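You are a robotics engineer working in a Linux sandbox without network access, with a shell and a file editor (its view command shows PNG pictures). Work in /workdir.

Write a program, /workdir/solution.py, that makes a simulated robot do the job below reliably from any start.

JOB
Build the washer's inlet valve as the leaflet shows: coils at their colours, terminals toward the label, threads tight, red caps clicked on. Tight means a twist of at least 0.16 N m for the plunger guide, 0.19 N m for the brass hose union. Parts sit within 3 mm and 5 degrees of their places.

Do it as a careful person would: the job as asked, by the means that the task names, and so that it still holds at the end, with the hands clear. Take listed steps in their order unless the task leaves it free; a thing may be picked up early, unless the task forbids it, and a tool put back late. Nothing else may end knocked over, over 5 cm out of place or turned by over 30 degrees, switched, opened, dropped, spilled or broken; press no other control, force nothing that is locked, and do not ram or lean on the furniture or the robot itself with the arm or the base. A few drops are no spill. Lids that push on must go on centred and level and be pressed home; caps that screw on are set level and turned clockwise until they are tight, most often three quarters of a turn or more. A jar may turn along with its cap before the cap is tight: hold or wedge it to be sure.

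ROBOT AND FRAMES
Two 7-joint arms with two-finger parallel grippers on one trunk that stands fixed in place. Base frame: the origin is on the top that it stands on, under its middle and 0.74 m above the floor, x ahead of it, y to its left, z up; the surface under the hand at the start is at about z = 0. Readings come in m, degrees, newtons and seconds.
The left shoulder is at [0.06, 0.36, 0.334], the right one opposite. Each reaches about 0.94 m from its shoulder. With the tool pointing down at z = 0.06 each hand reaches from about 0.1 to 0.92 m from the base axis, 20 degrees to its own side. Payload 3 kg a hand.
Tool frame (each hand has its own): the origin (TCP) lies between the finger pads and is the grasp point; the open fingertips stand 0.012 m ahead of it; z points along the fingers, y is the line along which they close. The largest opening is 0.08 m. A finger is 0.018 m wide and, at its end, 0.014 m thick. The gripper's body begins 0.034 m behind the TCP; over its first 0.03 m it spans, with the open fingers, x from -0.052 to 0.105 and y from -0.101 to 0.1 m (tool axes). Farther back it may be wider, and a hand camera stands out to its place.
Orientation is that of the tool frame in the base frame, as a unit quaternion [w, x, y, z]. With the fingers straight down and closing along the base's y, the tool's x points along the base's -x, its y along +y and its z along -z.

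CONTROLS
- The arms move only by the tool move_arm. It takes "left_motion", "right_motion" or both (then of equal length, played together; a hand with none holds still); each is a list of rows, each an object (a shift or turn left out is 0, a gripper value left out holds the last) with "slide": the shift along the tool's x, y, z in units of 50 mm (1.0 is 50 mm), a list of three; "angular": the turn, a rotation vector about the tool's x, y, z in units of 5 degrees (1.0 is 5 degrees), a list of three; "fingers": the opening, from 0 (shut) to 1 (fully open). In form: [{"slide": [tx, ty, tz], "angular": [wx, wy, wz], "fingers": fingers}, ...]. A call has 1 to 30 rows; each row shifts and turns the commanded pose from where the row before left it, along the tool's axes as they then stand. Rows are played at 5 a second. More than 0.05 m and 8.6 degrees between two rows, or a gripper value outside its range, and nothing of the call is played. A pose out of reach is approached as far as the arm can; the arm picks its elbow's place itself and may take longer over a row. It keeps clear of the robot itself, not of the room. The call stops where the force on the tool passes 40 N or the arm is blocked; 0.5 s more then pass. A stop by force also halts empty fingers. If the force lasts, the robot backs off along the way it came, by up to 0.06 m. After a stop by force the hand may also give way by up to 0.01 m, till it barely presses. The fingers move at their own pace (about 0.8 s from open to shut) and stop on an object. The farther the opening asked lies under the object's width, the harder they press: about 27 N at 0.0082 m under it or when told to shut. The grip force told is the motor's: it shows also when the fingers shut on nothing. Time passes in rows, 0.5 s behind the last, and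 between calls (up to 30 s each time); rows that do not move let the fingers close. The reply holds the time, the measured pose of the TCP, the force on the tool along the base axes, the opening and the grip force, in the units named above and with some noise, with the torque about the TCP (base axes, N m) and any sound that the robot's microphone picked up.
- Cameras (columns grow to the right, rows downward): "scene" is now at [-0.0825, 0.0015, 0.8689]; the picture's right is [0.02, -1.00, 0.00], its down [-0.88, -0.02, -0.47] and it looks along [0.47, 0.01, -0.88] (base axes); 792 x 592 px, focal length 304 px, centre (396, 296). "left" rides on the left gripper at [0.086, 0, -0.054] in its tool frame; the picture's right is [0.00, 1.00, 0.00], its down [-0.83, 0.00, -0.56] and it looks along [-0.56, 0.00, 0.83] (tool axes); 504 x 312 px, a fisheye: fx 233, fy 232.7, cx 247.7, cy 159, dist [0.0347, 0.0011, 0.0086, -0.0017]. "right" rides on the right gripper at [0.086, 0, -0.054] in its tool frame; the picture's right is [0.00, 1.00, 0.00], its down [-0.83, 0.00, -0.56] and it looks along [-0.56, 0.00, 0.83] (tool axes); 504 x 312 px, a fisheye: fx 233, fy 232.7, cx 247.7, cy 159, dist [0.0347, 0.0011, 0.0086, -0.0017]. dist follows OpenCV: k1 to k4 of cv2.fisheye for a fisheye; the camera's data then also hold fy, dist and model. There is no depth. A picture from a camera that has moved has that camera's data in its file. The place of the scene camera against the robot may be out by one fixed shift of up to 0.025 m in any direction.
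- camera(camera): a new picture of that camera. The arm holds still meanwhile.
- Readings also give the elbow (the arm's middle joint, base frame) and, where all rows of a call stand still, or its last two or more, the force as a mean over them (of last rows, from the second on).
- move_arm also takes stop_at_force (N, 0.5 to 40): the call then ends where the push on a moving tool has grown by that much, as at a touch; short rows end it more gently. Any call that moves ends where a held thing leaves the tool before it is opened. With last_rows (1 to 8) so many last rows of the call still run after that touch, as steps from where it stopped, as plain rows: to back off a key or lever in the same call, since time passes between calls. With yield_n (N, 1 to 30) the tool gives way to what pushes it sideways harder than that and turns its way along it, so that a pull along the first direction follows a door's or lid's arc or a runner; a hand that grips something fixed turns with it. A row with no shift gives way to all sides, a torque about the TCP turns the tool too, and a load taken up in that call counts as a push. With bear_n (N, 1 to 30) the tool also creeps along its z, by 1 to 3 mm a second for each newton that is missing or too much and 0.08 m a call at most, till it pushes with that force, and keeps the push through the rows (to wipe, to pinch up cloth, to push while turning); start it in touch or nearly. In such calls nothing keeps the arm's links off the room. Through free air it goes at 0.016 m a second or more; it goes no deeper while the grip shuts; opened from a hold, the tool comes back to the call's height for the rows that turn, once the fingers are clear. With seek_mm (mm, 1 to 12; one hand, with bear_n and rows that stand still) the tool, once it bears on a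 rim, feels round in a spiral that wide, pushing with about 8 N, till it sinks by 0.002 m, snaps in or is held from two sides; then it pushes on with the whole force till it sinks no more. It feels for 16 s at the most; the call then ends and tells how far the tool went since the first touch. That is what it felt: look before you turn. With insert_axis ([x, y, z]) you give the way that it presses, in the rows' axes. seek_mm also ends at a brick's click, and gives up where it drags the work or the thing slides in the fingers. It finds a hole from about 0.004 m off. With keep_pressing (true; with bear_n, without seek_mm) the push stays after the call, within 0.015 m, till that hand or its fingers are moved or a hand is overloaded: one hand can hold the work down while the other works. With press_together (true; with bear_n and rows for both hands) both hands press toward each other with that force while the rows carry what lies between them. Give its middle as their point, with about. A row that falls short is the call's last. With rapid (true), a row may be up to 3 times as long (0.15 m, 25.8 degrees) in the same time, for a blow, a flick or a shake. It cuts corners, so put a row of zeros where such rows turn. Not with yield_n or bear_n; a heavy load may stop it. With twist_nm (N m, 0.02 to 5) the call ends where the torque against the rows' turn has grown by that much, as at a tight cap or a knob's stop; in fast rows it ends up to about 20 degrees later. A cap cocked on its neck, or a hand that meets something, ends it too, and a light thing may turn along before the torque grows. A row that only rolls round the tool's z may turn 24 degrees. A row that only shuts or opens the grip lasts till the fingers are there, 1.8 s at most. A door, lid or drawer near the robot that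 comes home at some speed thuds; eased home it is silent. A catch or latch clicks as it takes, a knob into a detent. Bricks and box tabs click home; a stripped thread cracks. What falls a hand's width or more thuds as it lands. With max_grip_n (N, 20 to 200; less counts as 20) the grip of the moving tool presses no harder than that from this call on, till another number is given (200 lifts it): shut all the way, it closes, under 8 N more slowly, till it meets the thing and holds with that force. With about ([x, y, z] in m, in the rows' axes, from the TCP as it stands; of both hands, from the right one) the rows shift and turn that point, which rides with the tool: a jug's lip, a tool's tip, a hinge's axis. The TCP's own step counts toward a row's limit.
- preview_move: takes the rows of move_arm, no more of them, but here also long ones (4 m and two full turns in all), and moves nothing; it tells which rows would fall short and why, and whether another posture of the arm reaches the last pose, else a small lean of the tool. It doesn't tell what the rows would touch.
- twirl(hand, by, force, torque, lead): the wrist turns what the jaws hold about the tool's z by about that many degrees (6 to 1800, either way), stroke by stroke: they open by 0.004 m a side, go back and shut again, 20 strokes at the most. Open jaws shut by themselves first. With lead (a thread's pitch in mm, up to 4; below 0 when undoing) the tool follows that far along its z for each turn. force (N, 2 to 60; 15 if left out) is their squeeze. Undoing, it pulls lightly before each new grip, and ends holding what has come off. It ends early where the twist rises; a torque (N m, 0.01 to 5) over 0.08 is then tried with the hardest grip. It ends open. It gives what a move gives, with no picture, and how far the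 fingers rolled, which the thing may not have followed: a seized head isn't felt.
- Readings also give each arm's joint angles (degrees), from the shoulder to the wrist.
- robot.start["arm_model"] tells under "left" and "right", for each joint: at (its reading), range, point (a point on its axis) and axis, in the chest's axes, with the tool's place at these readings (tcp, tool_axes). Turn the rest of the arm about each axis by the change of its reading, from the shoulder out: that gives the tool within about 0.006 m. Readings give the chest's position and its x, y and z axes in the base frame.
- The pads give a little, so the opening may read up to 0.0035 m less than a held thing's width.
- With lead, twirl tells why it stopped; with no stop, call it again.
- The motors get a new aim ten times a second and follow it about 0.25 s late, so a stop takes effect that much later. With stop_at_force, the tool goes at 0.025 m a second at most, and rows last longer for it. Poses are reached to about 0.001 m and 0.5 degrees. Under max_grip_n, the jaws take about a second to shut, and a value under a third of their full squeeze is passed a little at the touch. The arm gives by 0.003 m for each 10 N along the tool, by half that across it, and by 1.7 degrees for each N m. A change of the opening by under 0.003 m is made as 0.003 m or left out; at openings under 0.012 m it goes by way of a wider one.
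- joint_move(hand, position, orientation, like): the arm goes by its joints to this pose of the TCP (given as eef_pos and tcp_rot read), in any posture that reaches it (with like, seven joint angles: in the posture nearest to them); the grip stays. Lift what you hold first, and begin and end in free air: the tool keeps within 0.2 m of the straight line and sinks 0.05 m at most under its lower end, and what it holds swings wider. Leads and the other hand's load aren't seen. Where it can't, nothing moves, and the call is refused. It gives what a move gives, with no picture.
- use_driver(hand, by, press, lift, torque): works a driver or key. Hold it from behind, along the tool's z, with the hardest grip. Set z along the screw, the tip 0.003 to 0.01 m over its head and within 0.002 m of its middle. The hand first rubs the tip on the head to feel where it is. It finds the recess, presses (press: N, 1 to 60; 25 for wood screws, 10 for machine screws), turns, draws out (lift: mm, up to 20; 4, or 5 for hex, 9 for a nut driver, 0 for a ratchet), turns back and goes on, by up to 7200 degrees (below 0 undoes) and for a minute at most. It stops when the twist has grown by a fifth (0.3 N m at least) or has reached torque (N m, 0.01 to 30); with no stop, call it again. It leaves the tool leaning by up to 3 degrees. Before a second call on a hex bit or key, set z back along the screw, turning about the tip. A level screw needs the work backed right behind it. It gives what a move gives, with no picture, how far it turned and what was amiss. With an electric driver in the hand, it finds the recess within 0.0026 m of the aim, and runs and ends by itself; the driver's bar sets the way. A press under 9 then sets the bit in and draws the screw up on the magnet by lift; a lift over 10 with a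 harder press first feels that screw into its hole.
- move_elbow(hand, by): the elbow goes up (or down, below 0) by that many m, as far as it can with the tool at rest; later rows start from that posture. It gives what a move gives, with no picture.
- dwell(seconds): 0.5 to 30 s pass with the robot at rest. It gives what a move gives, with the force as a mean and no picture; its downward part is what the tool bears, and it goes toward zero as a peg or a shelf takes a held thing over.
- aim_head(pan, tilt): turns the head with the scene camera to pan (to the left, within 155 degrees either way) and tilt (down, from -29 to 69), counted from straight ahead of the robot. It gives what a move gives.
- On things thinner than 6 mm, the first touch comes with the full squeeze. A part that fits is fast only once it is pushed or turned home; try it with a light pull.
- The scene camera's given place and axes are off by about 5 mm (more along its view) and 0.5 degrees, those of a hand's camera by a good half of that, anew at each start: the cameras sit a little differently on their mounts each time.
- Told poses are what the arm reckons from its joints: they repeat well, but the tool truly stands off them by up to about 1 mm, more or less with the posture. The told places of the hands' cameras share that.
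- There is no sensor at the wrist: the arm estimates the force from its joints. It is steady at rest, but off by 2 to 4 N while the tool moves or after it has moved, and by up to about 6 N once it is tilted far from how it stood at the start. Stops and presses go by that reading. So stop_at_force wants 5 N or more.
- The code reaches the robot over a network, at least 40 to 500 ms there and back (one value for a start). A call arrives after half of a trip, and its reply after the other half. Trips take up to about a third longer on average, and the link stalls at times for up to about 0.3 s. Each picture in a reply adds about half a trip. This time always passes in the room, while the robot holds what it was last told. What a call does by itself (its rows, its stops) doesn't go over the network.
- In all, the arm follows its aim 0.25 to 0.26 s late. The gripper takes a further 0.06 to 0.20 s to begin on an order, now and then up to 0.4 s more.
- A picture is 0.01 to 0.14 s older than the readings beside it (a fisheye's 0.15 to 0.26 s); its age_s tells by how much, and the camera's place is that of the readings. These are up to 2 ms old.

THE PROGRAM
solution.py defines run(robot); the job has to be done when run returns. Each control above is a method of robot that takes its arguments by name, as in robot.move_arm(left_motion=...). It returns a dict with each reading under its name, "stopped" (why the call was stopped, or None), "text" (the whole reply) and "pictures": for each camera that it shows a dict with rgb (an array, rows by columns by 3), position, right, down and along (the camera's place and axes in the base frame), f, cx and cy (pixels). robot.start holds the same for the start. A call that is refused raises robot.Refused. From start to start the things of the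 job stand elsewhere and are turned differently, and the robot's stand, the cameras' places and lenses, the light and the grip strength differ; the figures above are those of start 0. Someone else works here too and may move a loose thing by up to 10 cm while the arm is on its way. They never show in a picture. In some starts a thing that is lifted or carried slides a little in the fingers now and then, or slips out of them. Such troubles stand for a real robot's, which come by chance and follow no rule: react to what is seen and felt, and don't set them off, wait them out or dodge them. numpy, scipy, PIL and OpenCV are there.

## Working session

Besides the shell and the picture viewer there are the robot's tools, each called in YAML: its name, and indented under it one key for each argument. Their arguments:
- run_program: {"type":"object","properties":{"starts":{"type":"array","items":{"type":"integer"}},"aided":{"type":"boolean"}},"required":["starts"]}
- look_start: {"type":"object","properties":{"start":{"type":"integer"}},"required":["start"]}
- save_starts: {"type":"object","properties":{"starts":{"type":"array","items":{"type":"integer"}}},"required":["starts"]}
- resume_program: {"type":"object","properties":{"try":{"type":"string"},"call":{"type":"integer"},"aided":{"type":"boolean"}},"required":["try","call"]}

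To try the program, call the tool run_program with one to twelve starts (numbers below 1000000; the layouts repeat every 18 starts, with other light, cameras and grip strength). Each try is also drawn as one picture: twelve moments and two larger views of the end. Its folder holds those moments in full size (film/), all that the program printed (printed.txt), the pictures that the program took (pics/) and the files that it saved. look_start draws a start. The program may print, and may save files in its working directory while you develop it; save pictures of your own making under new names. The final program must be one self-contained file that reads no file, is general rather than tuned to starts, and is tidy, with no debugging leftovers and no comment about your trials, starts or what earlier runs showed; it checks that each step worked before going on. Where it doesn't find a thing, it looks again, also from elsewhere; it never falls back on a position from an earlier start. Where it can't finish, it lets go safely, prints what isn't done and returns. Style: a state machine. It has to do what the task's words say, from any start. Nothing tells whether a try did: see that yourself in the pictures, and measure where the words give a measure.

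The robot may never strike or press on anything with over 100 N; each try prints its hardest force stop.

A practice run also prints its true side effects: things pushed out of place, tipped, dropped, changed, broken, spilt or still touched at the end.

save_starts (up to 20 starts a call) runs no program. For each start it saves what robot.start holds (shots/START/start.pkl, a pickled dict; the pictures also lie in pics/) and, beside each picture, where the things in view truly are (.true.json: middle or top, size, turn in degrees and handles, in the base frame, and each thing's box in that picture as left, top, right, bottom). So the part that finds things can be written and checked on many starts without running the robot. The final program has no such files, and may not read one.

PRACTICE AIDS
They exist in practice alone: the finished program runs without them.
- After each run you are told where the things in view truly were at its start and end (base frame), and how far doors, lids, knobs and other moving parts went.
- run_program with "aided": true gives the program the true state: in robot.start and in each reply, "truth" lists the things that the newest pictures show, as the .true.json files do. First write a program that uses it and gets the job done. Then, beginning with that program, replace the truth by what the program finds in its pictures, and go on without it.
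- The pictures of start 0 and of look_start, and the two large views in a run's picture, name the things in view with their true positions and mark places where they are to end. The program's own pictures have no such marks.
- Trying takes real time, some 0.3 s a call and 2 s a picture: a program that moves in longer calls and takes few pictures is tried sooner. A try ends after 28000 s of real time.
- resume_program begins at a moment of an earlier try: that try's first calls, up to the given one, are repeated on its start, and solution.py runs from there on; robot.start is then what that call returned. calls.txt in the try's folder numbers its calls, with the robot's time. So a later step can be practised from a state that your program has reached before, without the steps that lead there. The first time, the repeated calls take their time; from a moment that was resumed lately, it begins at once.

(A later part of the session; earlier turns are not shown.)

run_program:
  starts: [0,2,4,6,11,12]
  aided: true

```text
start 0: the program ran to its end; ended at 163 s after 136 calls; force stops 0; side effects: none; picture: runs/018_start0/film.png
truly, at the start (base frame, m): rubber diaphragm middle [0.28, 0.278, 0.011], turned 78.0 degrees; steel plunger middle [0.286, 0.209, 0.021], turned 78.0 degrees; blue coil middle [0.334, -0.267, 0.017], turned -90.0 degrees; rubber diaphragm middle [0.325, 0.269, 0.011], turned 78.0 degrees; steel plunger middle [0.335, 0.199, 0.021], turned 78.0 degrees; yellow coil middle [0.41, -0.275, 0.017], turned -104.0 degrees; rubber diaphragm middle [0.37, 0.26, 0.011], turned 78.0 degrees; steel plunger middle [0.384, 0.189, 0.021], turned 78.0 degrees; green coil middle [0.259, -0.256, 0.017], turned -94.0 degrees; clamp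 bar middle [0.482, -0.001, 0.017], turned -87.0 degrees; flow limiter middle [0.422, 0.249, 0.017], turned 78.0 degrees; mesh strainer middle [0.453, 0.175, 0.015], turned 78.0 degrees; plunger guide middle [0.264, -0.191, 0.033], turned 82.0 degrees; plunger guide middle [0.329, -0.199, 0.033], turned 82.0 degrees; plunger guide middle [0.395, -0.208, 0.033], turned 82.0 degrees; push cap middle [0.462, -0.217, 0.012], turned 82.0 degrees
truly, at the end (base frame, m): rubber diaphragm middle [0.28, 0.278, 0.011], turned 78.0 degrees; steel plunger middle [0.286, 0.209, 0.021], turned 78.0 degrees; blue coil middle [0.334, -0.267, 0.017], turned -90.0 degrees; rubber diaphragm middle [0.325, 0.269, 0.011], turned 78.0 degrees; steel plunger middle [0.335, 0.199, 0.021], turned 78.0 degrees; yellow coil middle [0.41, -0.275, 0.017], turned -104.0 degrees; rubber diaphragm middle [0.37, 0.26, 0.011], turned 78.0 degrees; steel plunger middle [0.384, 0.189, 0.021], turned 76.0 degrees; green coil middle [0.259, -0.256, 0.017], turned -94.0 degrees; clamp bar middle [0.482, -0.001, 0.017], turned -87.0 degrees; flow limiter middle [0.422, 0.249, 0.017], turned 79.0 degrees; mesh strainer middle [0.453, 0.175, 0.015], turned 77.0 degrees; plunger guide middle [0.264, -0.191, 0.033], turned 82.0 degrees; plunger guide middle [0.33, -0.199, 0.033], turned 82.0 degrees; plunger guide middle [0.421, -0.232, 0.033], turned 78.0 degrees; push cap middle [0.463, -0.216, 0.012], turned 82.0 degrees
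plunger guide MOVED [ 0.395 -0.208  0.033] [([0.264, -0.191, 0.033], 82.0, 0), ([0.329, -0.199, 0.033], 82.0, 0), ([0.421, -0.232, 0.033], 78.0, 0)]
26 plunger guide g [ 2  0 20] t0 w15.5  | l [ 2  0 20] t0 w15.5  | u [ 1  0 20] t0 w15.5  | c [ 2  0 20] t0 w15.5  | b [ 1  0 20] t0 w15.5  
yellow coil blocked
50 blue coil g [-6 -1 13] t0 w35.6  | l [-6  0 14] t0 w35.6  | u [-6  0 13] t0 w35.6  | c [-6 -1 14] t0 w35.6  | b [-7  0 14] t0 w35.6  
69 push cap g [0 0 7] t0 w15.3  | l [1 0 7] t0 w15.3  | u [2 0 6] t0 w15.3  | c [1 0 7] t0 w15.3  | b [0 0 8] t0 w15.3  
104 flow limiter g [-1  0 10] t0 w17.7  | l [-1  0 10] t0 w17.7  | u [-1  0 10] t0 w17.7  | c [-1  0 11] t0 w17.7  | b [ 0  0 10] t0 w17.7  
122 mesh strainer g [ 0  0 11] t0 w13.7  | l [ 0  0 11] t0 w13.7  | u [ 0  0 11] t0 w14.0  | c [-1  0 11] t0 w14.0  | b [-1  0 11] t0 w14.0  
141 rubber diaphragm g [1 0 9] t0 w12.6  | l [ 1 -1  9] t0 w12.6  | u [1 0 9] t0 w12.6  | c [1 0 8] t0 w12.6  | b [ 1  0 10] t0 w12.6  
159 steel plunger g [ 1  0 17] t0 w9.0  | l [ 1  0 17] t0 w9.0  | u [ 0  0 16] t0 w9.0  | c [ 1  0 17] t0 w9.0  | b [ 1  0 18] t0 w9.0

start 2: the program ran to its end; ended at 212 s after 151 calls; force stops 0; side effects: none; picture: runs/018_start2/film.png
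truly, at the start (base frame, m): rubber diaphragm middle [0.163, 0.24, 0.011], turned 88.0 degrees; steel plunger middle [0.181, 0.174, 0.021], turned 88.0 degrees; blue coil middle [0.358, -0.317, 0.017], turned -69.0 degrees; rubber diaphragm middle [0.209, 0.239, 0.011], turned 88.0 degrees; steel plunger middle [0.231, 0.172, 0.021], turned 88.0 degrees; yellow coil middle [0.432, -0.298, 0.017], turned -83.0 degrees; rubber diaphragm middle [0.255, 0.237, 0.011], turned 88.0 degrees; steel plunger middle [0.281, 0.171, 0.021], turned 88.0 degrees; green coil middle [0.284, -0.333, 0.017], turned -73.0 degrees; clamp bar middle [0.462, 0.004, 0.017], turned -92.0 degrees; flow limiter middle [0.308, 0.236, 0.017], turned 88.0 degrees; mesh strainer middle [0.351, 0.168, 0.015], turned 88.0 degrees; plunger guide middle [0.266, -0.27, 0.033], turned 103.0 degrees; plunger guide middle [0.33, -0.255, 0.033], turned 103.0 degrees; plunger guide middle [0.394, -0.241, 0.033], turned 103.0 degrees; push cap middle [0.461, -0.225, 0.012], turned 103.0 degrees
truly, at the end (base frame, m): rubber diaphragm middle [0.163, 0.241, 0.011], turned 88.0 degrees; steel plunger middle [0.181, 0.174, 0.021], turned 88.0 degrees; blue coil middle [0.358, -0.318, 0.017], turned -69.0 degrees; rubber diaphragm middle [0.209, 0.239, 0.011], turned 88.0 degrees; steel plunger middle [0.231, 0.172, 0.021], turned 88.0 degrees; yellow coil middle [0.431, -0.299, 0.017], turned -84.0 degrees; rubber diaphragm middle [0.255, 0.237, 0.011], turned 88.0 degrees; steel plunger middle [0.281, 0.171, 0.021], turned 88.0 degrees; green coil middle [0.284, -0.333, 0.017], turned -73.0 degrees; clamp bar middle [0.462, 0.004, 0.017], turned -92.0 degrees; flow limiter middle [0.307, 0.235,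 0.017], turned 88.0 degrees; mesh strainer middle [0.349, 0.168, 0.015], turned 89.0 degrees; plunger guide middle [0.266, -0.27, 0.033], turned 103.0 degrees; plunger guide middle [0.33, -0.255, 0.033], turned 103.0 degrees; plunger guide middle [0.394, -0.241, 0.033], turned 103.0 degrees; push cap middle [0.461, -0.227, 0.012], turned 103.0 degrees
plunger guide blocked
34 plunger guide g [ 1  0 20] t1 w15.3  | l [ 0  0 19] t1 w15.3  | u [ 0  0 20] t1 w15.3  | c [ 1  0 20] t0 w15.3  | b [ 0  0 20] t0 w15.3  
57 yellow coil g [-7  1 14] t0 w35.4  | l [-7  0 14] t0 w35.4  | u [-7  1 13] t0 w35.4  | c [-7  0 14] t0 w35.4  | b [-7  0 14] t0 w35.4  
80 blue coil g [-6  0 14] t0 w35.4  | l [-6  0 14] t0 w35.4  | u [-6  1 13] t0 w35.4  | c [-6  0 14] t0 w35.4  | b [-6 -1 15] t0 w35.4  
104 push cap g [0 0 8] t0 w15.0  | l [0 1 7] t0 w15.0  | u [0 1 8] t0 w15.0  | c [0 1 8] t0 w15.0  | b [0 1 7] t1 w15.0  
142 flow limiter g [ 1  1 11] t0 w17.3  | l [ 1  0 11] t0 w17.3  | u [ 1  0 11] t0 w17.3  | c [ 1  0 12] t0 w17.3  | b [ 1  1 11] t0 w17.3  
164 mesh strainer g [ 1  1 10] t2 w13.9  | l [ 0  0 10] t2 w13.9  | u [-1  1 10] t2 w13.9  | c [ 0  0 10] t2 w13.9  | b [ 0  1 11] t2 w13.9  
186 rubber diaphragm g [-1  0 10] t2 w11.6  | l [-1  0  9] t2 w11.6  | u [-1  1 10] t1 w11.6  | c [-1  0 10] t1 w11.6  | b [-1  0 10] t1 w11.6  
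207 steel plunger g [ 0  0 17] t0 w8.8  | l [-1  0 16] t0 w8.8  | u [ 0  0 17] t0 w8.8  | c [ 0  0 17] t0 w8.8  | b [ 0  1 18] t0 w8.8

start 4: the program ran to its end; ended at 145 s after 99 calls; force stops 0; side effects: none; picture: runs/018_start4/film.png
truly, at the start (base frame, m): rubber diaphragm middle [0.22, 0.255, 0.011], turned 102.0 degrees; blue coil middle [0.255, -0.258, 0.017], turned -93.0 degrees; rubber diaphragm middle [0.265, 0.264, 0.011], turned 102.0 degrees; steel plunger middle [0.302, 0.204, 0.021], turned 102.0 degrees; yellow coil middle [0.33, -0.271, 0.017], turned -107.0 degrees; rubber diaphragm middle [0.31, 0.273, 0.011], turned 102.0 degrees; steel plunger middle [0.351, 0.214, 0.021], turned 102.0 degrees; green coil middle [0.181, -0.244, 0.017], turned -97.0 degrees; clamp bar middle [0.462, 0.003, 0.017], turned -90.0 degrees; flow limiter middle [0.362, 0.284, 0.017], turned 102.0 degrees; mesh strainer middle [0.419, 0.228, 0.015], turned 102.0 degrees; plunger guide middle [0.189, -0.179, 0.033], turned 79.0 degrees; plunger guide middle [0.254, -0.191, 0.033], turned 79.0 degrees; plunger guide middle [0.319, -0.203, 0.033], turned 79.0 degrees; push cap middle [0.386, -0.216, 0.012], turned 79.0 degrees; push cap middle [0.383, -0.276, 0.012], turned 79.0 degrees
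truly, at the end (base frame, m): rubber diaphragm middle [0.22, 0.255, 0.011], turned 102.0 degrees; steel plunger middle [0.253, 0.194, 0.021], turned 102.0 degrees; blue coil middle [0.255, -0.258, 0.017], turned -93.0 degrees; rubber diaphragm middle [0.265, 0.264, 0.011], turned 102.0 degrees; steel plunger middle [0.302, 0.204, 0.021], turned 102.0 degrees; yellow coil middle [0.33, -0.272, 0.017], turned -107.0 degrees; rubber diaphragm middle [0.31, 0.273, 0.011], turned 102.0 degrees; steel plunger middle [0.351, 0.214, 0.021], turned 102.0 degrees; green coil middle [0.181, -0.244, 0.017], turned -97.0 degrees; clamp bar middle [0.462, 0.003, 0.017], turned -90.0 degrees; flow limiter middle [0.362, 0.284, 0.017], turned 102.0 degrees; mesh strainer middle [0.419, 0.228, 0.015], turned 102.0 degrees; plunger guide middle [0.189, -0.179, 0.033], turned 79.0 degrees; plunger guide middle [0.255, -0.19, 0.033], turned 79.0 degrees; plunger guide middle [0.319, -0.203, 0.033], turned 79.0 degrees; push cap middle [0.385, -0.216, 0.012], turned 80.0 degrees
28 plunger guide g [ 0  0 19] t0 w15.5  | l [ 0  0 19] t0 w15.5  | u [ 1  0 20] t0 w15.5  | c [ 1  0 21] t0 w15.5  | b [ 0 -1 19] t0 w15.5  
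50 plunger guide g [ 0  0 19] t0 w15.5  | l [ 0 -1 19] t0 w15.5  | u [ 1 -1 20] t0 w15.5  | c [ 0  0 20] t0 w15.5  | b [ 0 -1 19] t0 w15.5  
73 yellow coil g [-6 -1 13] t0 w35.6  | l [-6  0 13] t0 w35.6  | u [-6  0 13] t0 w35.6  | c [-6  0 12] t0 w35.6  | b [-6 -1 13] t0 w35.6  
95 blue coil g [-5  0 12] t0 w35.6  | l [-6 -1 12] t0 w35.6  | u [-6  0 12] t0 w35.6  | c [-6  0 12] t0 w35.6  | b [-5 -1 12] t0 w35.6  
117 push cap g [ 0 -1  7] t0 w15.2  | l [0 0 8] t0 w15.2  | u [0 0 8] t0 w15.2  | c [0 0 7] t0 w15.2  | b [ 0 -1  8] t0 w15.2  
push cap MOVED [ 0.383 -0.276  0.012] [([0.385, -0.216, 0.012], 80.0, 0)]
SHORT time: 145.3
left_eef_pos: [0.3299, 0.6197, 0.33]
left_tcp_rot: [0.002, -0.341, 0.94, 0.002]
left_wrist_force: [-1.3, -1.1, 0.5]
left_torque: [0.05, -0.22, 0.18]
left_gripper_width: 0.0304
left_grasp_force: 0.0
left_joint angles: [-9.1, -36.3, -31.8, 148.7, -20.4, 64.5, 13.2]
left_elbow: [-0.0761, 0.
short t 145.3 p [359.2 283.4  85.7] e [-2.8 -0.6 -3.3] [-0.2  0.2  0.5] F [-0.5 -0.2 -0.2] T [0.01, -0.16, 0.05] w 0.0317 0.0  {}

start 6: the program ran to its end; ended at 237 s after 164 calls; force stops 0; side effects: none; picture: runs/018_start6/film.png
truly, at the start (base frame, m): rubber diaphragm middle [0.249, 0.27, 0.011], turned 93.0 degrees; steel plunger middle [0.272, 0.205, 0.021], turned 93.0 degrees; blue coil middle [0.362, -0.297, 0.017], turned -70.0 degrees; rubber diaphragm middle [0.295, 0.272, 0.011], turned 93.0 degrees; yellow coil middle [0.436, -0.28, 0.017], turned -84.0 degrees; rubber diaphragm middle [0.341, 0.274, 0.011], turned 93.0 degrees; steel plunger middle [0.372, 0.21, 0.021], turned 93.0 degrees; green coil middle [0.287, -0.312, 0.017], turned -74.0 degrees; clamp bar middle [0.465, 0.013, 0.017], turned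 -93.0 degrees; flow limiter middle [0.394, 0.277, 0.017], turned 93.0 degrees; mesh strainer middle [0.442, 0.213, 0.015], turned 93.0 degrees; plunger guide middle [0.27, -0.249, 0.033], turned 102.0 degrees; plunger guide middle [0.335, -0.235, 0.033], turned 102.0 degrees; plunger guide middle [0.399, -0.222, 0.033], turned 102.0 degrees; push cap middle [0.466, -0.208, 0.012], turned 102.0 degrees; push cap middle [0.486, -0.265, 0.012], turned 102.0 degrees
truly, at the end (base frame, m): rubber diaphragm middle [0.249, 0.27, 0.011], turned 93.0 degrees; steel plunger middle [0.272, 0.205, 0.021], turned 93.0 degrees; blue coil middle [0.362, -0.297, 0.017], turned -70.0 degrees; rubber diaphragm middle [0.295, 0.272, 0.011], turned 93.0 degrees; steel plunger middle [0.322, 0.208, 0.021], turned 93.0 degrees; yellow coil middle [0.436, -0.28, 0.017], turned -84.0 degrees; rubber diaphragm middle [0.341, 0.275, 0.011], turned 91.0 degrees; steel plunger middle [0.372, 0.21, 0.021], turned 93.0 degrees; green coil middle [0.287, -0.312, 0.017], turned -74.0 degrees; clamp bar middle [0.465, 0.013, 0.017], turned -93.0 degrees; flow limiter middle [0.295, 0.049, 0.021], turned 45.0 degrees; mesh strainer middle [0.442, 0.214, 0.015], turned 93.0 degrees; plunger guide middle [0.27, -0.249, 0.033], turned 102.0 degrees; plunger guide middle [0.335, -0.236, 0.033], turned 102.0 degrees; plunger guide middle [0.379, -0.243, 0.033], turned 104.0 degrees; push cap middle [0.466, -0.208, 0.012], turned 102.0 degrees
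plunger guide MOVED [ 0.399 -0.222  0.033] [([0.27, -0.249, 0.033], 102.0, 0), ([0.335, -0.235, 0.033], 102.0, 0), ([0.379, -0.243, 0.033], 104.0, 0)]
31 plunger guide g [ 0  0 19] t0 w15.6  | l [-1  0 19] t0 w15.6  | u [ 0  0 19] t0 w15.6  | c [-1  1 19] t0 w15.6  | b [ 0 -1 20] t0 w15.6  
55 yellow coil g [-7  0 13] t0 w35.5  | l [-7  0 13] t0 w35.5  | u [-8  0 13] t0 w35.5  | c [-7  1 13] t0 w35.5  | b [-7  0 15] t1 w35.5  
78 blue coil g [-6  0 13] t0 w35.5  | l [-7  0 13] t0 w35.5  | u [-7  1 13] t0 w35.5  | c [-7  1 13] t0 w35.5  | b [-6 -1 13] t0 w35.5  
102 push cap g [1 0 8] t0 w15.2  | l [1 0 9] t0 w15.2  | u [ -7 -59 179] t0 w15.2  | c [ 89 233 177] t0 w15.2  | b [1 0 9] t0 w15.2  
125 push cap g [1 0 8] t0 w15.2  | l [1 1 8] t0 w15.2  | u [1 1 8] t0 w15.2  | c [1 0 7] t0 w15.2  | b [0 0 9] t0 w15.2  
163 flow limiter g [ 2  0 11] t0 w17.5  | l [ 1  0 12] t0 w17.5  | u [ 1  0 11] t0 w17.5  | c [ 0 -1 92] t18 w17.9  stopped in row 1 (right hand): the held thing left the tool; the commanded pose is now the measured one
    [([0.295, 0.049, 0.021], 45.0, 90)]
186 mesh strainer g [-1  0 11] t0 w14.0  | l [ 0  0 12] t0 w14.0  | u [ 0  0 12] t0 w14.0  | c [-1  0 11] t0 w14.0  | b [ 0  0 11] t0 w14.0  
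210 rubber diaphragm g [-1 -1  8] t0 w11.7  | l [-1 -1  8] t0 w11.7  | u [0 0 8] t0 w11.7  | c [ 0 -1  8] t0 w11.7  | b [0 0 8] t0 w11.7  
232 steel plunger g [-1  0 16] t0 w9.0  | l [-1  0 16] t0 w9.0  | u [-1  0 17] t0 w9.0  | c [-1 -1 16] t0 w9.0  | b [-1  0 17] t0 w9.0

start 11: the program ran to its end; ended at 214 s after 170 calls; force stops 0; side effects: none; picture: runs/018_start11/film.png
truly, at the start (base frame, m): rubber diaphragm middle [0.244, 0.307, 0.011], turned 74.0 degrees; blue coil middle [0.353, -0.262, 0.017], turned -92.0 degrees; rubber diaphragm middle [0.288, 0.294, 0.011], turned 74.0 degrees; yellow coil middle [0.428, -0.273, 0.017], turned -106.0 degrees; rubber diaphragm middle [0.332, 0.281, 0.011], turned 74.0 degrees; steel plunger middle [0.341, 0.21, 0.021], turned 74.0 degrees; green coil middle [0.278, -0.248, 0.017], turned -96.0 degrees; clamp bar middle [0.474, -0.002, 0.017], turned -86.0 degrees; flow limiter middle [0.383, 0.267, 0.017], turned 74.0 degrees; mesh strainer middle [0.408, 0.191, 0.015], turned 74.0 degrees; plunger guide middle [0.286, -0.183, 0.033], turned 80.0 degrees; plunger guide middle [0.351, -0.194, 0.033], turned 80.0 degrees; plunger guide middle [0.416, -0.206, 0.033], turned 80.0 degrees; push cap middle [0.483, -0.217, 0.012], turned 80.0 degrees; push cap middle [0.48, -0.278, 0.012], turned 80.0 degrees; brass hose union middle [0.433, 0.252, 0.032], turned 74.0 degrees
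truly, at the end (base frame, m): rubber diaphragm middle [0.244, 0.307, 0.011], turned 74.0 degrees; blue coil middle [0.353, -0.263, 0.017], turned -92.0 degrees; rubber diaphragm middle [0.288, 0.294, 0.011], turned 74.0 degrees; steel plunger middle [0.292, 0.224, 0.021], turned 74.0 degrees; yellow coil middle [0.428, -0.274, 0.017], turned -106.0 degrees; rubber diaphragm middle [0.332, 0.28, 0.011], turned 73.0 degrees; steel plunger middle [0.34, 0.21, 0.021], turned 74.0 degrees; green coil middle [0.278, -0.248, 0.017], turned -96.0 degrees; clamp bar middle [0.474, -0.002, 0.017], turned -86.0 degrees; flow limiter middle [0.383, 0.265, 0.017], turned 76.0 degrees; mesh strainer middle [0.408, 0.191, 0.015], turned 73.0 degrees; plunger guide middle [0.286, -0.183, 0.033], turned 80.0 degrees; plunger guide middle [0.351, -0.194, 0.033], turned 80.0 degrees; plunger guide middle [0.416, -0.207, 0.033], turned 80.0 degrees; push cap middle [0.482, -0.217, 0.012], turned 80.0 degrees; push cap middle [0.48, -0.278, 0.012], turned 80.0 degrees
26 plunger guide g [ 1  0 20] t0 w15.3  | l [ 1  0 20] t0 w15.3  | u [ 1  0 19] t0 w15.3  | c [ 0  0 20] t0 w15.3  | b [ 0  0 20] t0 w15.3  
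plunger guide blocked
52 yellow coil g [-6  0 13] t0 w35.5  | l [-6  0 13] t0 w35.5  | u [-6  0 13] t0 w35.5  | c [-6  0 13] t0 w35.5  | b [-7 -1 14] t0 w35.5  
71 blue coil g [-7  0 13] t0 w35.5  | l [-6  0 14] t0 w35.5  | u [-6  0 13] t0 w35.5  | c [-7 -1 15] t1 w35.5  | b [-7  0 15] t1 w35.5  
91 push cap g [1 0 8] t0 w15.1  | l [0 0 9] t0 w15.1  | u [1 0 8] t0 w15.1  | c [1 1 9] t0 w15.1  | b [0 0 9] t0 w15.1  
112 push cap g [2 0 8] t0 w15.1  | l [2 0 8] t0 w15.1  | u [ -7 -61 179] t0 w15.1  | c [188 188 177] t0 w15.1  | b [1 0 8] t0 w15.1  
brass hose union not listed
150 flow limiter g [ 0  1 10] t0 w17.6  | l [ 1  0 11] t0 w17.6  | u [ 0  0 10] t0 w17.6  | c [ 0  0 11] t0 w17.6  | b [ 0  0 11] t1 w17.6  
170 mesh strainer g [ 0  0 11] t0 w13.9  | l [ 1  0 11] t0 w13.9  | u [ 0  0 11] t0 w13.9  | c [ 1  0 11] t0 w13.9  | b [ 1  0 11] t0 w13.9  
191 rubber diaphragm g [ 0  1 10] t0 w11.3  | l [0 0 9] t0 w11.3  | u [1 0 9] t0 w11.3  | c [0 0 9] t0 w11.3  | b [0 1 9] t0 w11.3  
210 steel plunger g [-1  0 17] t1 w9.0  | l [-1  0 16] t1 w9.0  | u [ 0  0 17] t0 w9.0  | c [ 0  0 17] t0 w8.8  | b [-1  1 17] t0 w8.8

start 12: the program ran to its end; ended at 213 s after 164 calls; force stops 0; side effects: none; picture: runs/018_start12/film.png
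truly, at the start (base frame, m): rubber diaphragm middle [0.19, 0.255, 0.011], turned 105.0 degrees; steel plunger middle [0.227, 0.197, 0.021], turned 105.0 degrees; blue coil middle [0.346, -0.284, 0.017], turned -80.0 degrees; rubber diaphragm middle [0.235, 0.268, 0.011], turned 105.0 degrees; steel plunger middle [0.275, 0.21, 0.021], turned 105.0 degrees; yellow coil middle [0.422, -0.279, 0.017], turned -94.0 degrees; rubber diaphragm middle [0.279, 0.28, 0.011], turned 105.0 degrees; steel plunger middle [0.324, 0.224, 0.021], turned 105.0 degrees; green coil middle [0.27, -0.286, 0.017], turned -84.0 degrees; clamp bar middle [0.475, -0.019, 0.017], turned -90.0 degrees; flow limiter middle [0.33, 0.294, 0.017], turned 105.0 degrees; mesh strainer middle [0.391, 0.243, 0.015], turned 105.0 degrees; plunger guide middle [0.264, -0.22, 0.033], turned 92.0 degrees; plunger guide middle [0.33, -0.218, 0.033], turned 92.0 degrees; plunger guide middle [0.396, -0.216, 0.033], turned 92.0 degrees; push cap middle [0.464, -0.213, 0.012], turned 92.0 degrees
truly, at the end (base frame, m): rubber diaphragm middle [0.19, 0.255, 0.011], turned 106.0 degrees; steel plunger middle [0.227, 0.197, 0.021], turned 106.0 degrees; blue coil middle [0.346, -0.284, 0.017], turned -80.0 degrees; rubber diaphragm middle [0.235, 0.268, 0.011], turned 106.0 degrees; steel plunger middle [0.275, 0.21, 0.021], turned 106.0 degrees; yellow coil middle [0.422, -0.28, 0.017], turned -94.0 degrees; rubber diaphragm middle [0.279, 0.28, 0.011], turned 106.0 degrees; steel plunger middle [0.324, 0.224, 0.021], turned 106.0 degrees; green coil middle [0.27, -0.286, 0.017], turned -84.0 degrees; clamp bar middle [0.475, -0.019, 0.017], turned -90.0 degrees; flow limiter middle [0.33, 0.295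, 0.017], turned 105.0 degrees; mesh strainer middle [0.392, 0.243, 0.015], turned 106.0 degrees; plunger guide middle [0.264, -0.22, 0.033], turned 92.0 degrees; plunger guide middle [0.331, -0.218, 0.033], turned 92.0 degrees; plunger guide middle [0.396, -0.217, 0.033], turned 92.0 degrees; push cap middle [0.465, -0.213, 0.012], turned 92.0 degrees
26 plunger guide g [ 0  0 20] t0 w15.5  | l [ 0  0 20] t0 w15.5  | u [ 0  0 20] t0 w15.5  | c [ 0  1 20] t0 w15.5  | b [ 0  0 20] t0 w15.5  
46 plunger guide g [ 0  0 19] t0 w15.5  | l [ 0  0 18] t0 w15.5  | u [ 0  0 18] t0 w15.5  | c [ 1  0 19] t0 w15.5  | b [ 0 -1 19] t0 w15.5  
66 yellow coil g [-6  0 12] t0 w35.6  | l [-6  0 12] t0 w35.6  | u [-5  0 12] t0 w35.6  | c [-6  0 12] t0 w35.6  | b [-7 -1 13] t0 w35.6  
88 blue coil g [-7  0 12] t0 w35.6  | l [-7  0 12] t0 w35.6  | u [-6  0 12] t0 w35.6  | c [-6  0 12] t0 w35.6  | b [-6 -1 12] t0 w35.6  
108 push cap g [0 0 6] t0 w15.5  | l [1 0 6] t0 w15.5  | u [1 1 7] t0 w15.5  | c [1 0 7] t0 w15.5  | b [ 0 -1  7] t0 w15.5  
146 flow limiter g [ 1  0 13] t0 w17.8  | l [ 1  0 13] t0 w17.8  | u [ 0  0 14] t0 w17.8  | c [ 1  0 13] t0 w17.8  | b [ 0  0 14] t0 w17.8  
166 mesh strainer g [ 1  0 12] t0 w14.2  | l [ 1  0 13] t0 w14.2  | u [ 1  0 12] t0 w14.2  | c [ 0  0 13] t0 w14.2  | b [ 2  0 13] t0 w14.2  
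188 rubber diaphragm g [0 0 9] t0 w12.9  | l [0 0 9] t1 w12.9  | u [ 0  0 10] t0 w12.9  | c [ 0 -1  9] t1 w12.9  | b [-1  0  9] t0 w12.9  
208 steel plunger g [ 0  0 17] t1 w9.2  | l [ 0 -1 17] t1 w9.2  | u [ 0  0 17] t1 w9.2  | c [ 0  0 17] t0 w9.2  | b [ 1  0 17] t0 w9.2
```

```bash
cd /workdir; for f in runs/018*; do echo $f; cut -c1-330 $f/printed.txt | head -30; done
```

```text
runs/018_start0
plunger guide MOVED [ 0.395 -0.208  0.033] [([0.264, -0.191, 0.033], 82.0, 0), ([0.329, -0.199, 0.033], 82.0, 0), ([0.421, -0.232, 0.033], 78.0, 0)]
26 plunger guide g [ 2  0 20] t0 w15.5  | l [ 2  0 20] t0 w15.5  | u [ 1  0 20] t0 w15.5  | c [ 2  0 20] t0 w15.5  | b [ 1  0 20] t0 w15.5  
yellow coil blocked
50 blue coil g [-6 -1 13] t0 w35.6  | l [-6  0 14] t0 w35.6  | u [-6  0 13] t0 w35.6  | c [-6 -1 14] t0 w35.6  | b [-7  0 14] t0 w35.6  
69 push cap g [0 0 7] t0 w15.3  | l [1 0 7] t0 w15.3  | u [2 0 6] t0 w15.3  | c [1 0 7] t0 w15.3  | b [0 0 8] t0 w15.3  
104 flow limiter g [-1  0 10] t0 w17.7  | l [-1  0 10] t0 w17.7  | u [-1  0 10] t0 w17.7  | c [-1  0 11] t0 w17.7  | b [ 0  0 10] t0 w17.7  
122 mesh strainer g [ 0  0 11] t0 w13.7  | l [ 0  0 11] t0 w13.7  | u [ 0  0 11] t0 w14.0  | c [-1  0 11] t0 w14.0  | b [-1  0 11] t0 w14.0  
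141 rubber diaphragm g [1 0 9] t0 w12.6  | l [ 1 -1  9] t0 w12.6  | u [1 0 9] t0 w12.6  | c [1 0 8] t0 w12.6  | b [ 1  0 10] t0 w12.6  
159 steel plunger g [ 1  0 17] t0 w9.0  | l [ 1  0 17] t0 w9.0  | u [ 0  0 16] t0 w9.0  | c [ 1  0 17] t0 w9.0  | b [ 1  0 18] t0 w9.0  
runs/018_start11
26 plunger guide g [ 1  0 20] t0 w15.3  | l [ 1  0 20] t0 w15.3  | u [ 1  0 19] t0 w15.3  | c [ 0  0 20] t0 w15.3  | b [ 0  0 20] t0 w15.3  
plunger guide blocked
52 yellow coil g [-6  0 13] t0 w35.5  | l [-6  0 13] t0 w35.5  | u [-6  0 13] t0 w35.5  | c [-6  0 13] t0 w35.5  | b [-7 -1 14] t0 w35.5  
71 blue coil g [-7  0 13] t0 w35.5  | l [-6  0 14] t0 w35.5  | u [-6  0 13] t0 w35.5  | c [-7 -1 15] t1 w35.5  | b [-7  0 15] t1 w35.5  
91 push cap g [1 0 8] t0 w15.1  | l [0 0 9] t0 w15.1  | u [1 0 8] t0 w15.1  | c [1 1 9] t0 w15.1  | b [0 0 9] t0 w15.1  
112 push cap g [2 0 8] t0 w15.1  | l [2 0 8] t0 w15.1  | u [ -7 -61 179] t0 w15.1  | c [188 188 177] t0 w15.1  | b [1 0 8] t0 w15.1  
brass hose union not listed
150 flow limiter g [ 0  1 10] t0 w17.6  | l [ 1  0 11] t0 w17.6  | u [ 0  0 10] t0 w17.6  | c [ 0  0 11] t0 w17.6  | b [ 0  0 11] t1 w17.6  
170 mesh strainer g [ 0  0 11] t0 w13.9  | l [ 1  0 11] t0 w13.9  | u [ 0  0 11] t0 w13.9  | c [ 1  0 11] t0 w13.9  | b [ 1  0 11] t0 w13.9  
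191 rubber diaphragm g [ 0  1 10] t0 w11.3  | l [0 0 9] t0 w11.3  | u [1 0 9] t0 w11.3  | c [0 0 9] t0 w11.3  | b [0 1 9] t0 w11.3  
210 steel plunger g [-1  0 17] t1 w9.0  | l [-1  0 16] t1 w9.0  | u [ 0  0 17] t0 w9.0  | c [ 0  0 17] t0 w8.8  | b [-1  1 17] t0 w8.8  
runs/018_start12
26 plunger guide g [ 0  0 20] t0 w15.5  | l [ 0  0 20] t0 w15.5  | u [ 0  0 20] t0 w15.5  | c [ 0  1 20] t0 w15.5  | b [ 0  0 20] t0 w15.5  
46 plunger guide g [ 0  0 19] t0 w15.5  | l [ 0  0 18] t0 w15.5  | u [ 0  0 18] t0 w15.5  | c [ 1  0 19] t0 w15.5  | b [ 0 -1 19] t0 w15.5  
66 yellow coil g [-6  0 12] t0 w35.6  | l [-6  0 12] t0 w35.6  | u [-5  0 12] t0 w35.6  | c [-6  0 12] t0 w35.6  | b [-7 -1 13] t0 w35.6  
88 blue coil g [-7  0 12] t0 w35.6  | l [-7  0 12] t0 w35.6  | u [-6  0 12] t0 w35.6  | c [-6  0 12] t0 w35.6  | b [-6 -1 12] t0 w35.6  
108 push cap g [0 0 6] t0 w15.5  | l [1 0 6] t0 w15.5  | u [1 1 7] t0 w15.5  | c [1 0 7] t0 w15.5  | b [ 0 -1  7] t0 w15.5  
146 flow limiter g [ 1  0 13] t0 w17.8  | l [ 1  0 13] t0 w17.8  | u [ 0  0 14] t0 w17.8  | c [ 1  0 13] t0 w17.8  | b [ 0  0 14] t0 w17.8  
166 mesh strainer g [ 1  0 12] t0 w14.2  | l [ 1  0 13] t0 w14.2  | u [ 1  0 12] t0 w14.2  | c [ 0  0 13] t0 w14.2  | b [ 2  0 13] t0 w14.2  
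188 rubber diaphragm g [0 0 9] t0 w12.9  | l [0 0 9] t1 w12.9  | u [ 0  0 10] t0 w12.9  | c [ 0 -1  9] t1 w12.9  | b [-1  0  9] t0 w12.9  
208 steel plunger g [ 0  0 17] t1 w9.2  | l [ 0 -1 17] t1 w9.2  | u [ 0  0 17] t1 w9.2  | c [ 0  0 17] t0 w9.2  | b [ 1  0 17] t0 w9.2  
runs/018_start2
plunger guide blocked
34 plunger guide g [ 1  0 20] t1 w15.3  | l [ 0  0 19] t1 w15.3  | u [ 0  0 20] t1 w15.3  | c [ 1  0 20] t0 w15.3  | b [ 0  0 20] t0 w15.3  
57 yellow coil g [-7  1 14] t0 w35.4  | l [-7  0 14] t0 w35.4  | u [-7  1 13] t0 w35.4  | c [-7  0 14] t0 w35.4  | b [-7  0 14] t0 w35.4  
80 blue coil g [-6  0 14] t0 w35.4  | l [-6  0 14] t0 w35.4  | u [-6  1 13] t0 w35.4  | c [-6  0 14] t0 w35.4  | b [-6 -1 15] t0 w35.4  
104 push cap g [0 0 8] t0 w15.0  | l [0 1 7] t0 w15.0  | u [0 1 8] t0 w15.0  | c [0 1 8] t0 w15.0  | b [0 1 7] t1 w15.0  
142 flow limiter g [ 1  1 11] t0 w17.3  | l [ 1  0 11] t0 w17.3  | u [ 1  0 11] t0 w17.3  | c [ 1  0 12] t0 w17.3  | b [ 1  1 11] t0 w17.3  
164 mesh strainer g [ 1  1 10] t2 w13.9  | l [ 0  0 10] t2 w13.9  | u [-1  1 10] t2 w13.9  | c [ 0  0 10] t2 w13.9  | b [ 0  1 11] t2 w13.9  
186 rubber diaphragm g [-1  0 10] t2 w11.6  | l [-1  0  9] t2 w11.6  | u [-1  1 10] t1 w11.6  | c [-1  0 10] t1 w11.6  | b [-1  0 10] t1 w11.6  
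207 steel plunger g [ 0  0 17] t0 w8.8  | l [-1  0 16] t0 w8.8  | u [ 0  0 17] t0 w8.8  | c [ 0  0 17] t0 w8.8  | b [ 0  1 18] t0 w8.8  
runs/018_start4
28 plunger guide g [ 0  0 19] t0 w15.5  | l [ 0  0 19] t0 w15.5  | u [ 1  0 20] t0 w15.5  | c [ 1  0 21] t0 w15.5  | b [ 0 -1 19] t0 w15.5  
50 plunger guide g [ 0  0 19] t0 w15.5  | l [ 0 -1 19] t0 w15.5  | u [ 1 -1 20] t0 w15.5  | c [ 0  0 20] t0 w15.5  | b [ 0 -1 19] t0 w15.5  
73 yellow coil g [-6 -1 13] t0 w35.6  | l [-6  0 13] t0 w35.6  | u [-6  0 13] t0 w35.6  | c [-6  0 12] t0 w35.6  | b [-6 -1 13] t0 w35.6  
95 blue coil g [-5  0 12] t0 w35.6  | l [-6 -1 12] t0 w35.6  | u [-6  0 12] t0 w35.6  | c [-6  0 12] t0 w35.6  | b [-5 -1 12] t0 w35.6  
117 push cap g [ 0 -1  7] t0 w15.2  | l [0 0 8] t0 w15.2  | u [0 0 8] t0 w15.2  | c [0 0 7] t0 w15.2  | b [ 0 -1  8] t0 w15.2  
push cap MOVED [ 0.383 -0.276  0.012] [([0.385, -0.216, 0.012], 80.0, 0)]
SHORT time: 145.3
left_eef_pos: [0.3299, 0.6197, 0.33]
left_tcp_rot: [0.002, -0.341, 0.94, 0.002]
left_wrist_force: [-1.3, -1.1, 0.5]
left_torque: [0.05, -0.22, 0.18]
left_gripper_width: 0.0304
left_grasp_force: 0.0
left_joint angles: [-9.1, -36.3, -31.8, 148.7, -20.4, 64.5, 13.2]
left_elbow: [-0.0761, 0.
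short t 145.3 p [359.2 283.4  85.7] e [-2.8 -0.6 -3.3] [-0.2  0.2  0.5] F [-0.5 -0.2 -0.2] T [0.01, -0.16, 0.05] w 0.0317 0.0  {}
runs/018_start6
plunger guide MOVED [ 0.399 -0.222  0.033] [([0.27, -0.249, 0.033], 102.0, 0), ([0.335, -0.235, 0.033], 102.0, 0), ([0.379, -0.243, 0.033], 104.0, 0)]
31 plunger guide g [ 0  0 19] t0 w15.6  | l [-1  0 19] t0 w15.6  | u [ 0  0 19] t0 w15.6  | c [-1  1 19] t0 w15.6  | b [ 0 -1 20] t0 w15.6  
55 yellow coil g [-7  0 13] t0 w35.5  | l [-7  0 13] t0 w35.5  | u [-8  0 13] t0 w35.5  | c [-7  1 13] t0 w35.5  | b [-7  0 15] t1 w35.5  
78 blue coil g [-6  0 13] t0 w35.5  | l [-7  0 13] t0 w35.5  | u [-7  1 13] t0 w35.5  | c [-7  1 13] t0 w35.5  | b [-6 -1 13] t0 w35.5  
102 push cap g [1 0 8] t0 w15.2  | l [1 0 9] t0 w15.2  | u [ -7 -59 179] t0 w15.2  | c [ 89 233 177] t0 w15.2  | b [1 0 9] t0 w15.2  
125 push cap g [1 0 8] t0 w15.2  | l [1 1 8] t0 w15.2  | u [1 1 8] t0 w15.2  | c [1 0 7] t0 w15.2  | b [0 0 9] t0 w15.2  
163 flow limiter g [ 2  0 11] t0 w17.5  | l [ 1  0 12] t0 w17.5  | u [ 1  0 11] t0 w17.5  | c [ 0 -1 92] t18 w17.9  stopped in row 1 (right hand): the held thing left the tool; the commanded pose is now the measured one
    [([0.295, 0.049, 0.021], 45.0, 90)]
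186 mesh strainer g [-1  0 11] t0 w14.0  | l [ 0  0 12] t0 w14.0  | u [ 0  0 12] t0 w14.0  | c [-1  0 11] t0 w14.0  | b [ 0  0 11] t0 w14.0  
210 rubber diaphragm g [-1 -1  8] t0 w11.7  | l [-1 -1  8] t0 w11.7  | u [0 0 8] t0 w11.7  | c [ 0 -1  8] t0 w11.7  | b [0 0 8] t0 w11.7  
232 steel plunger g [-1  0 16] t0 w9.0  | l [-1  0 16] t0 w9.0  | u [-1  0 17] t0 w9.0  | c [-1 -1 16] t0 w9.0  | b [-1  0 17] t0 w9.0  
```

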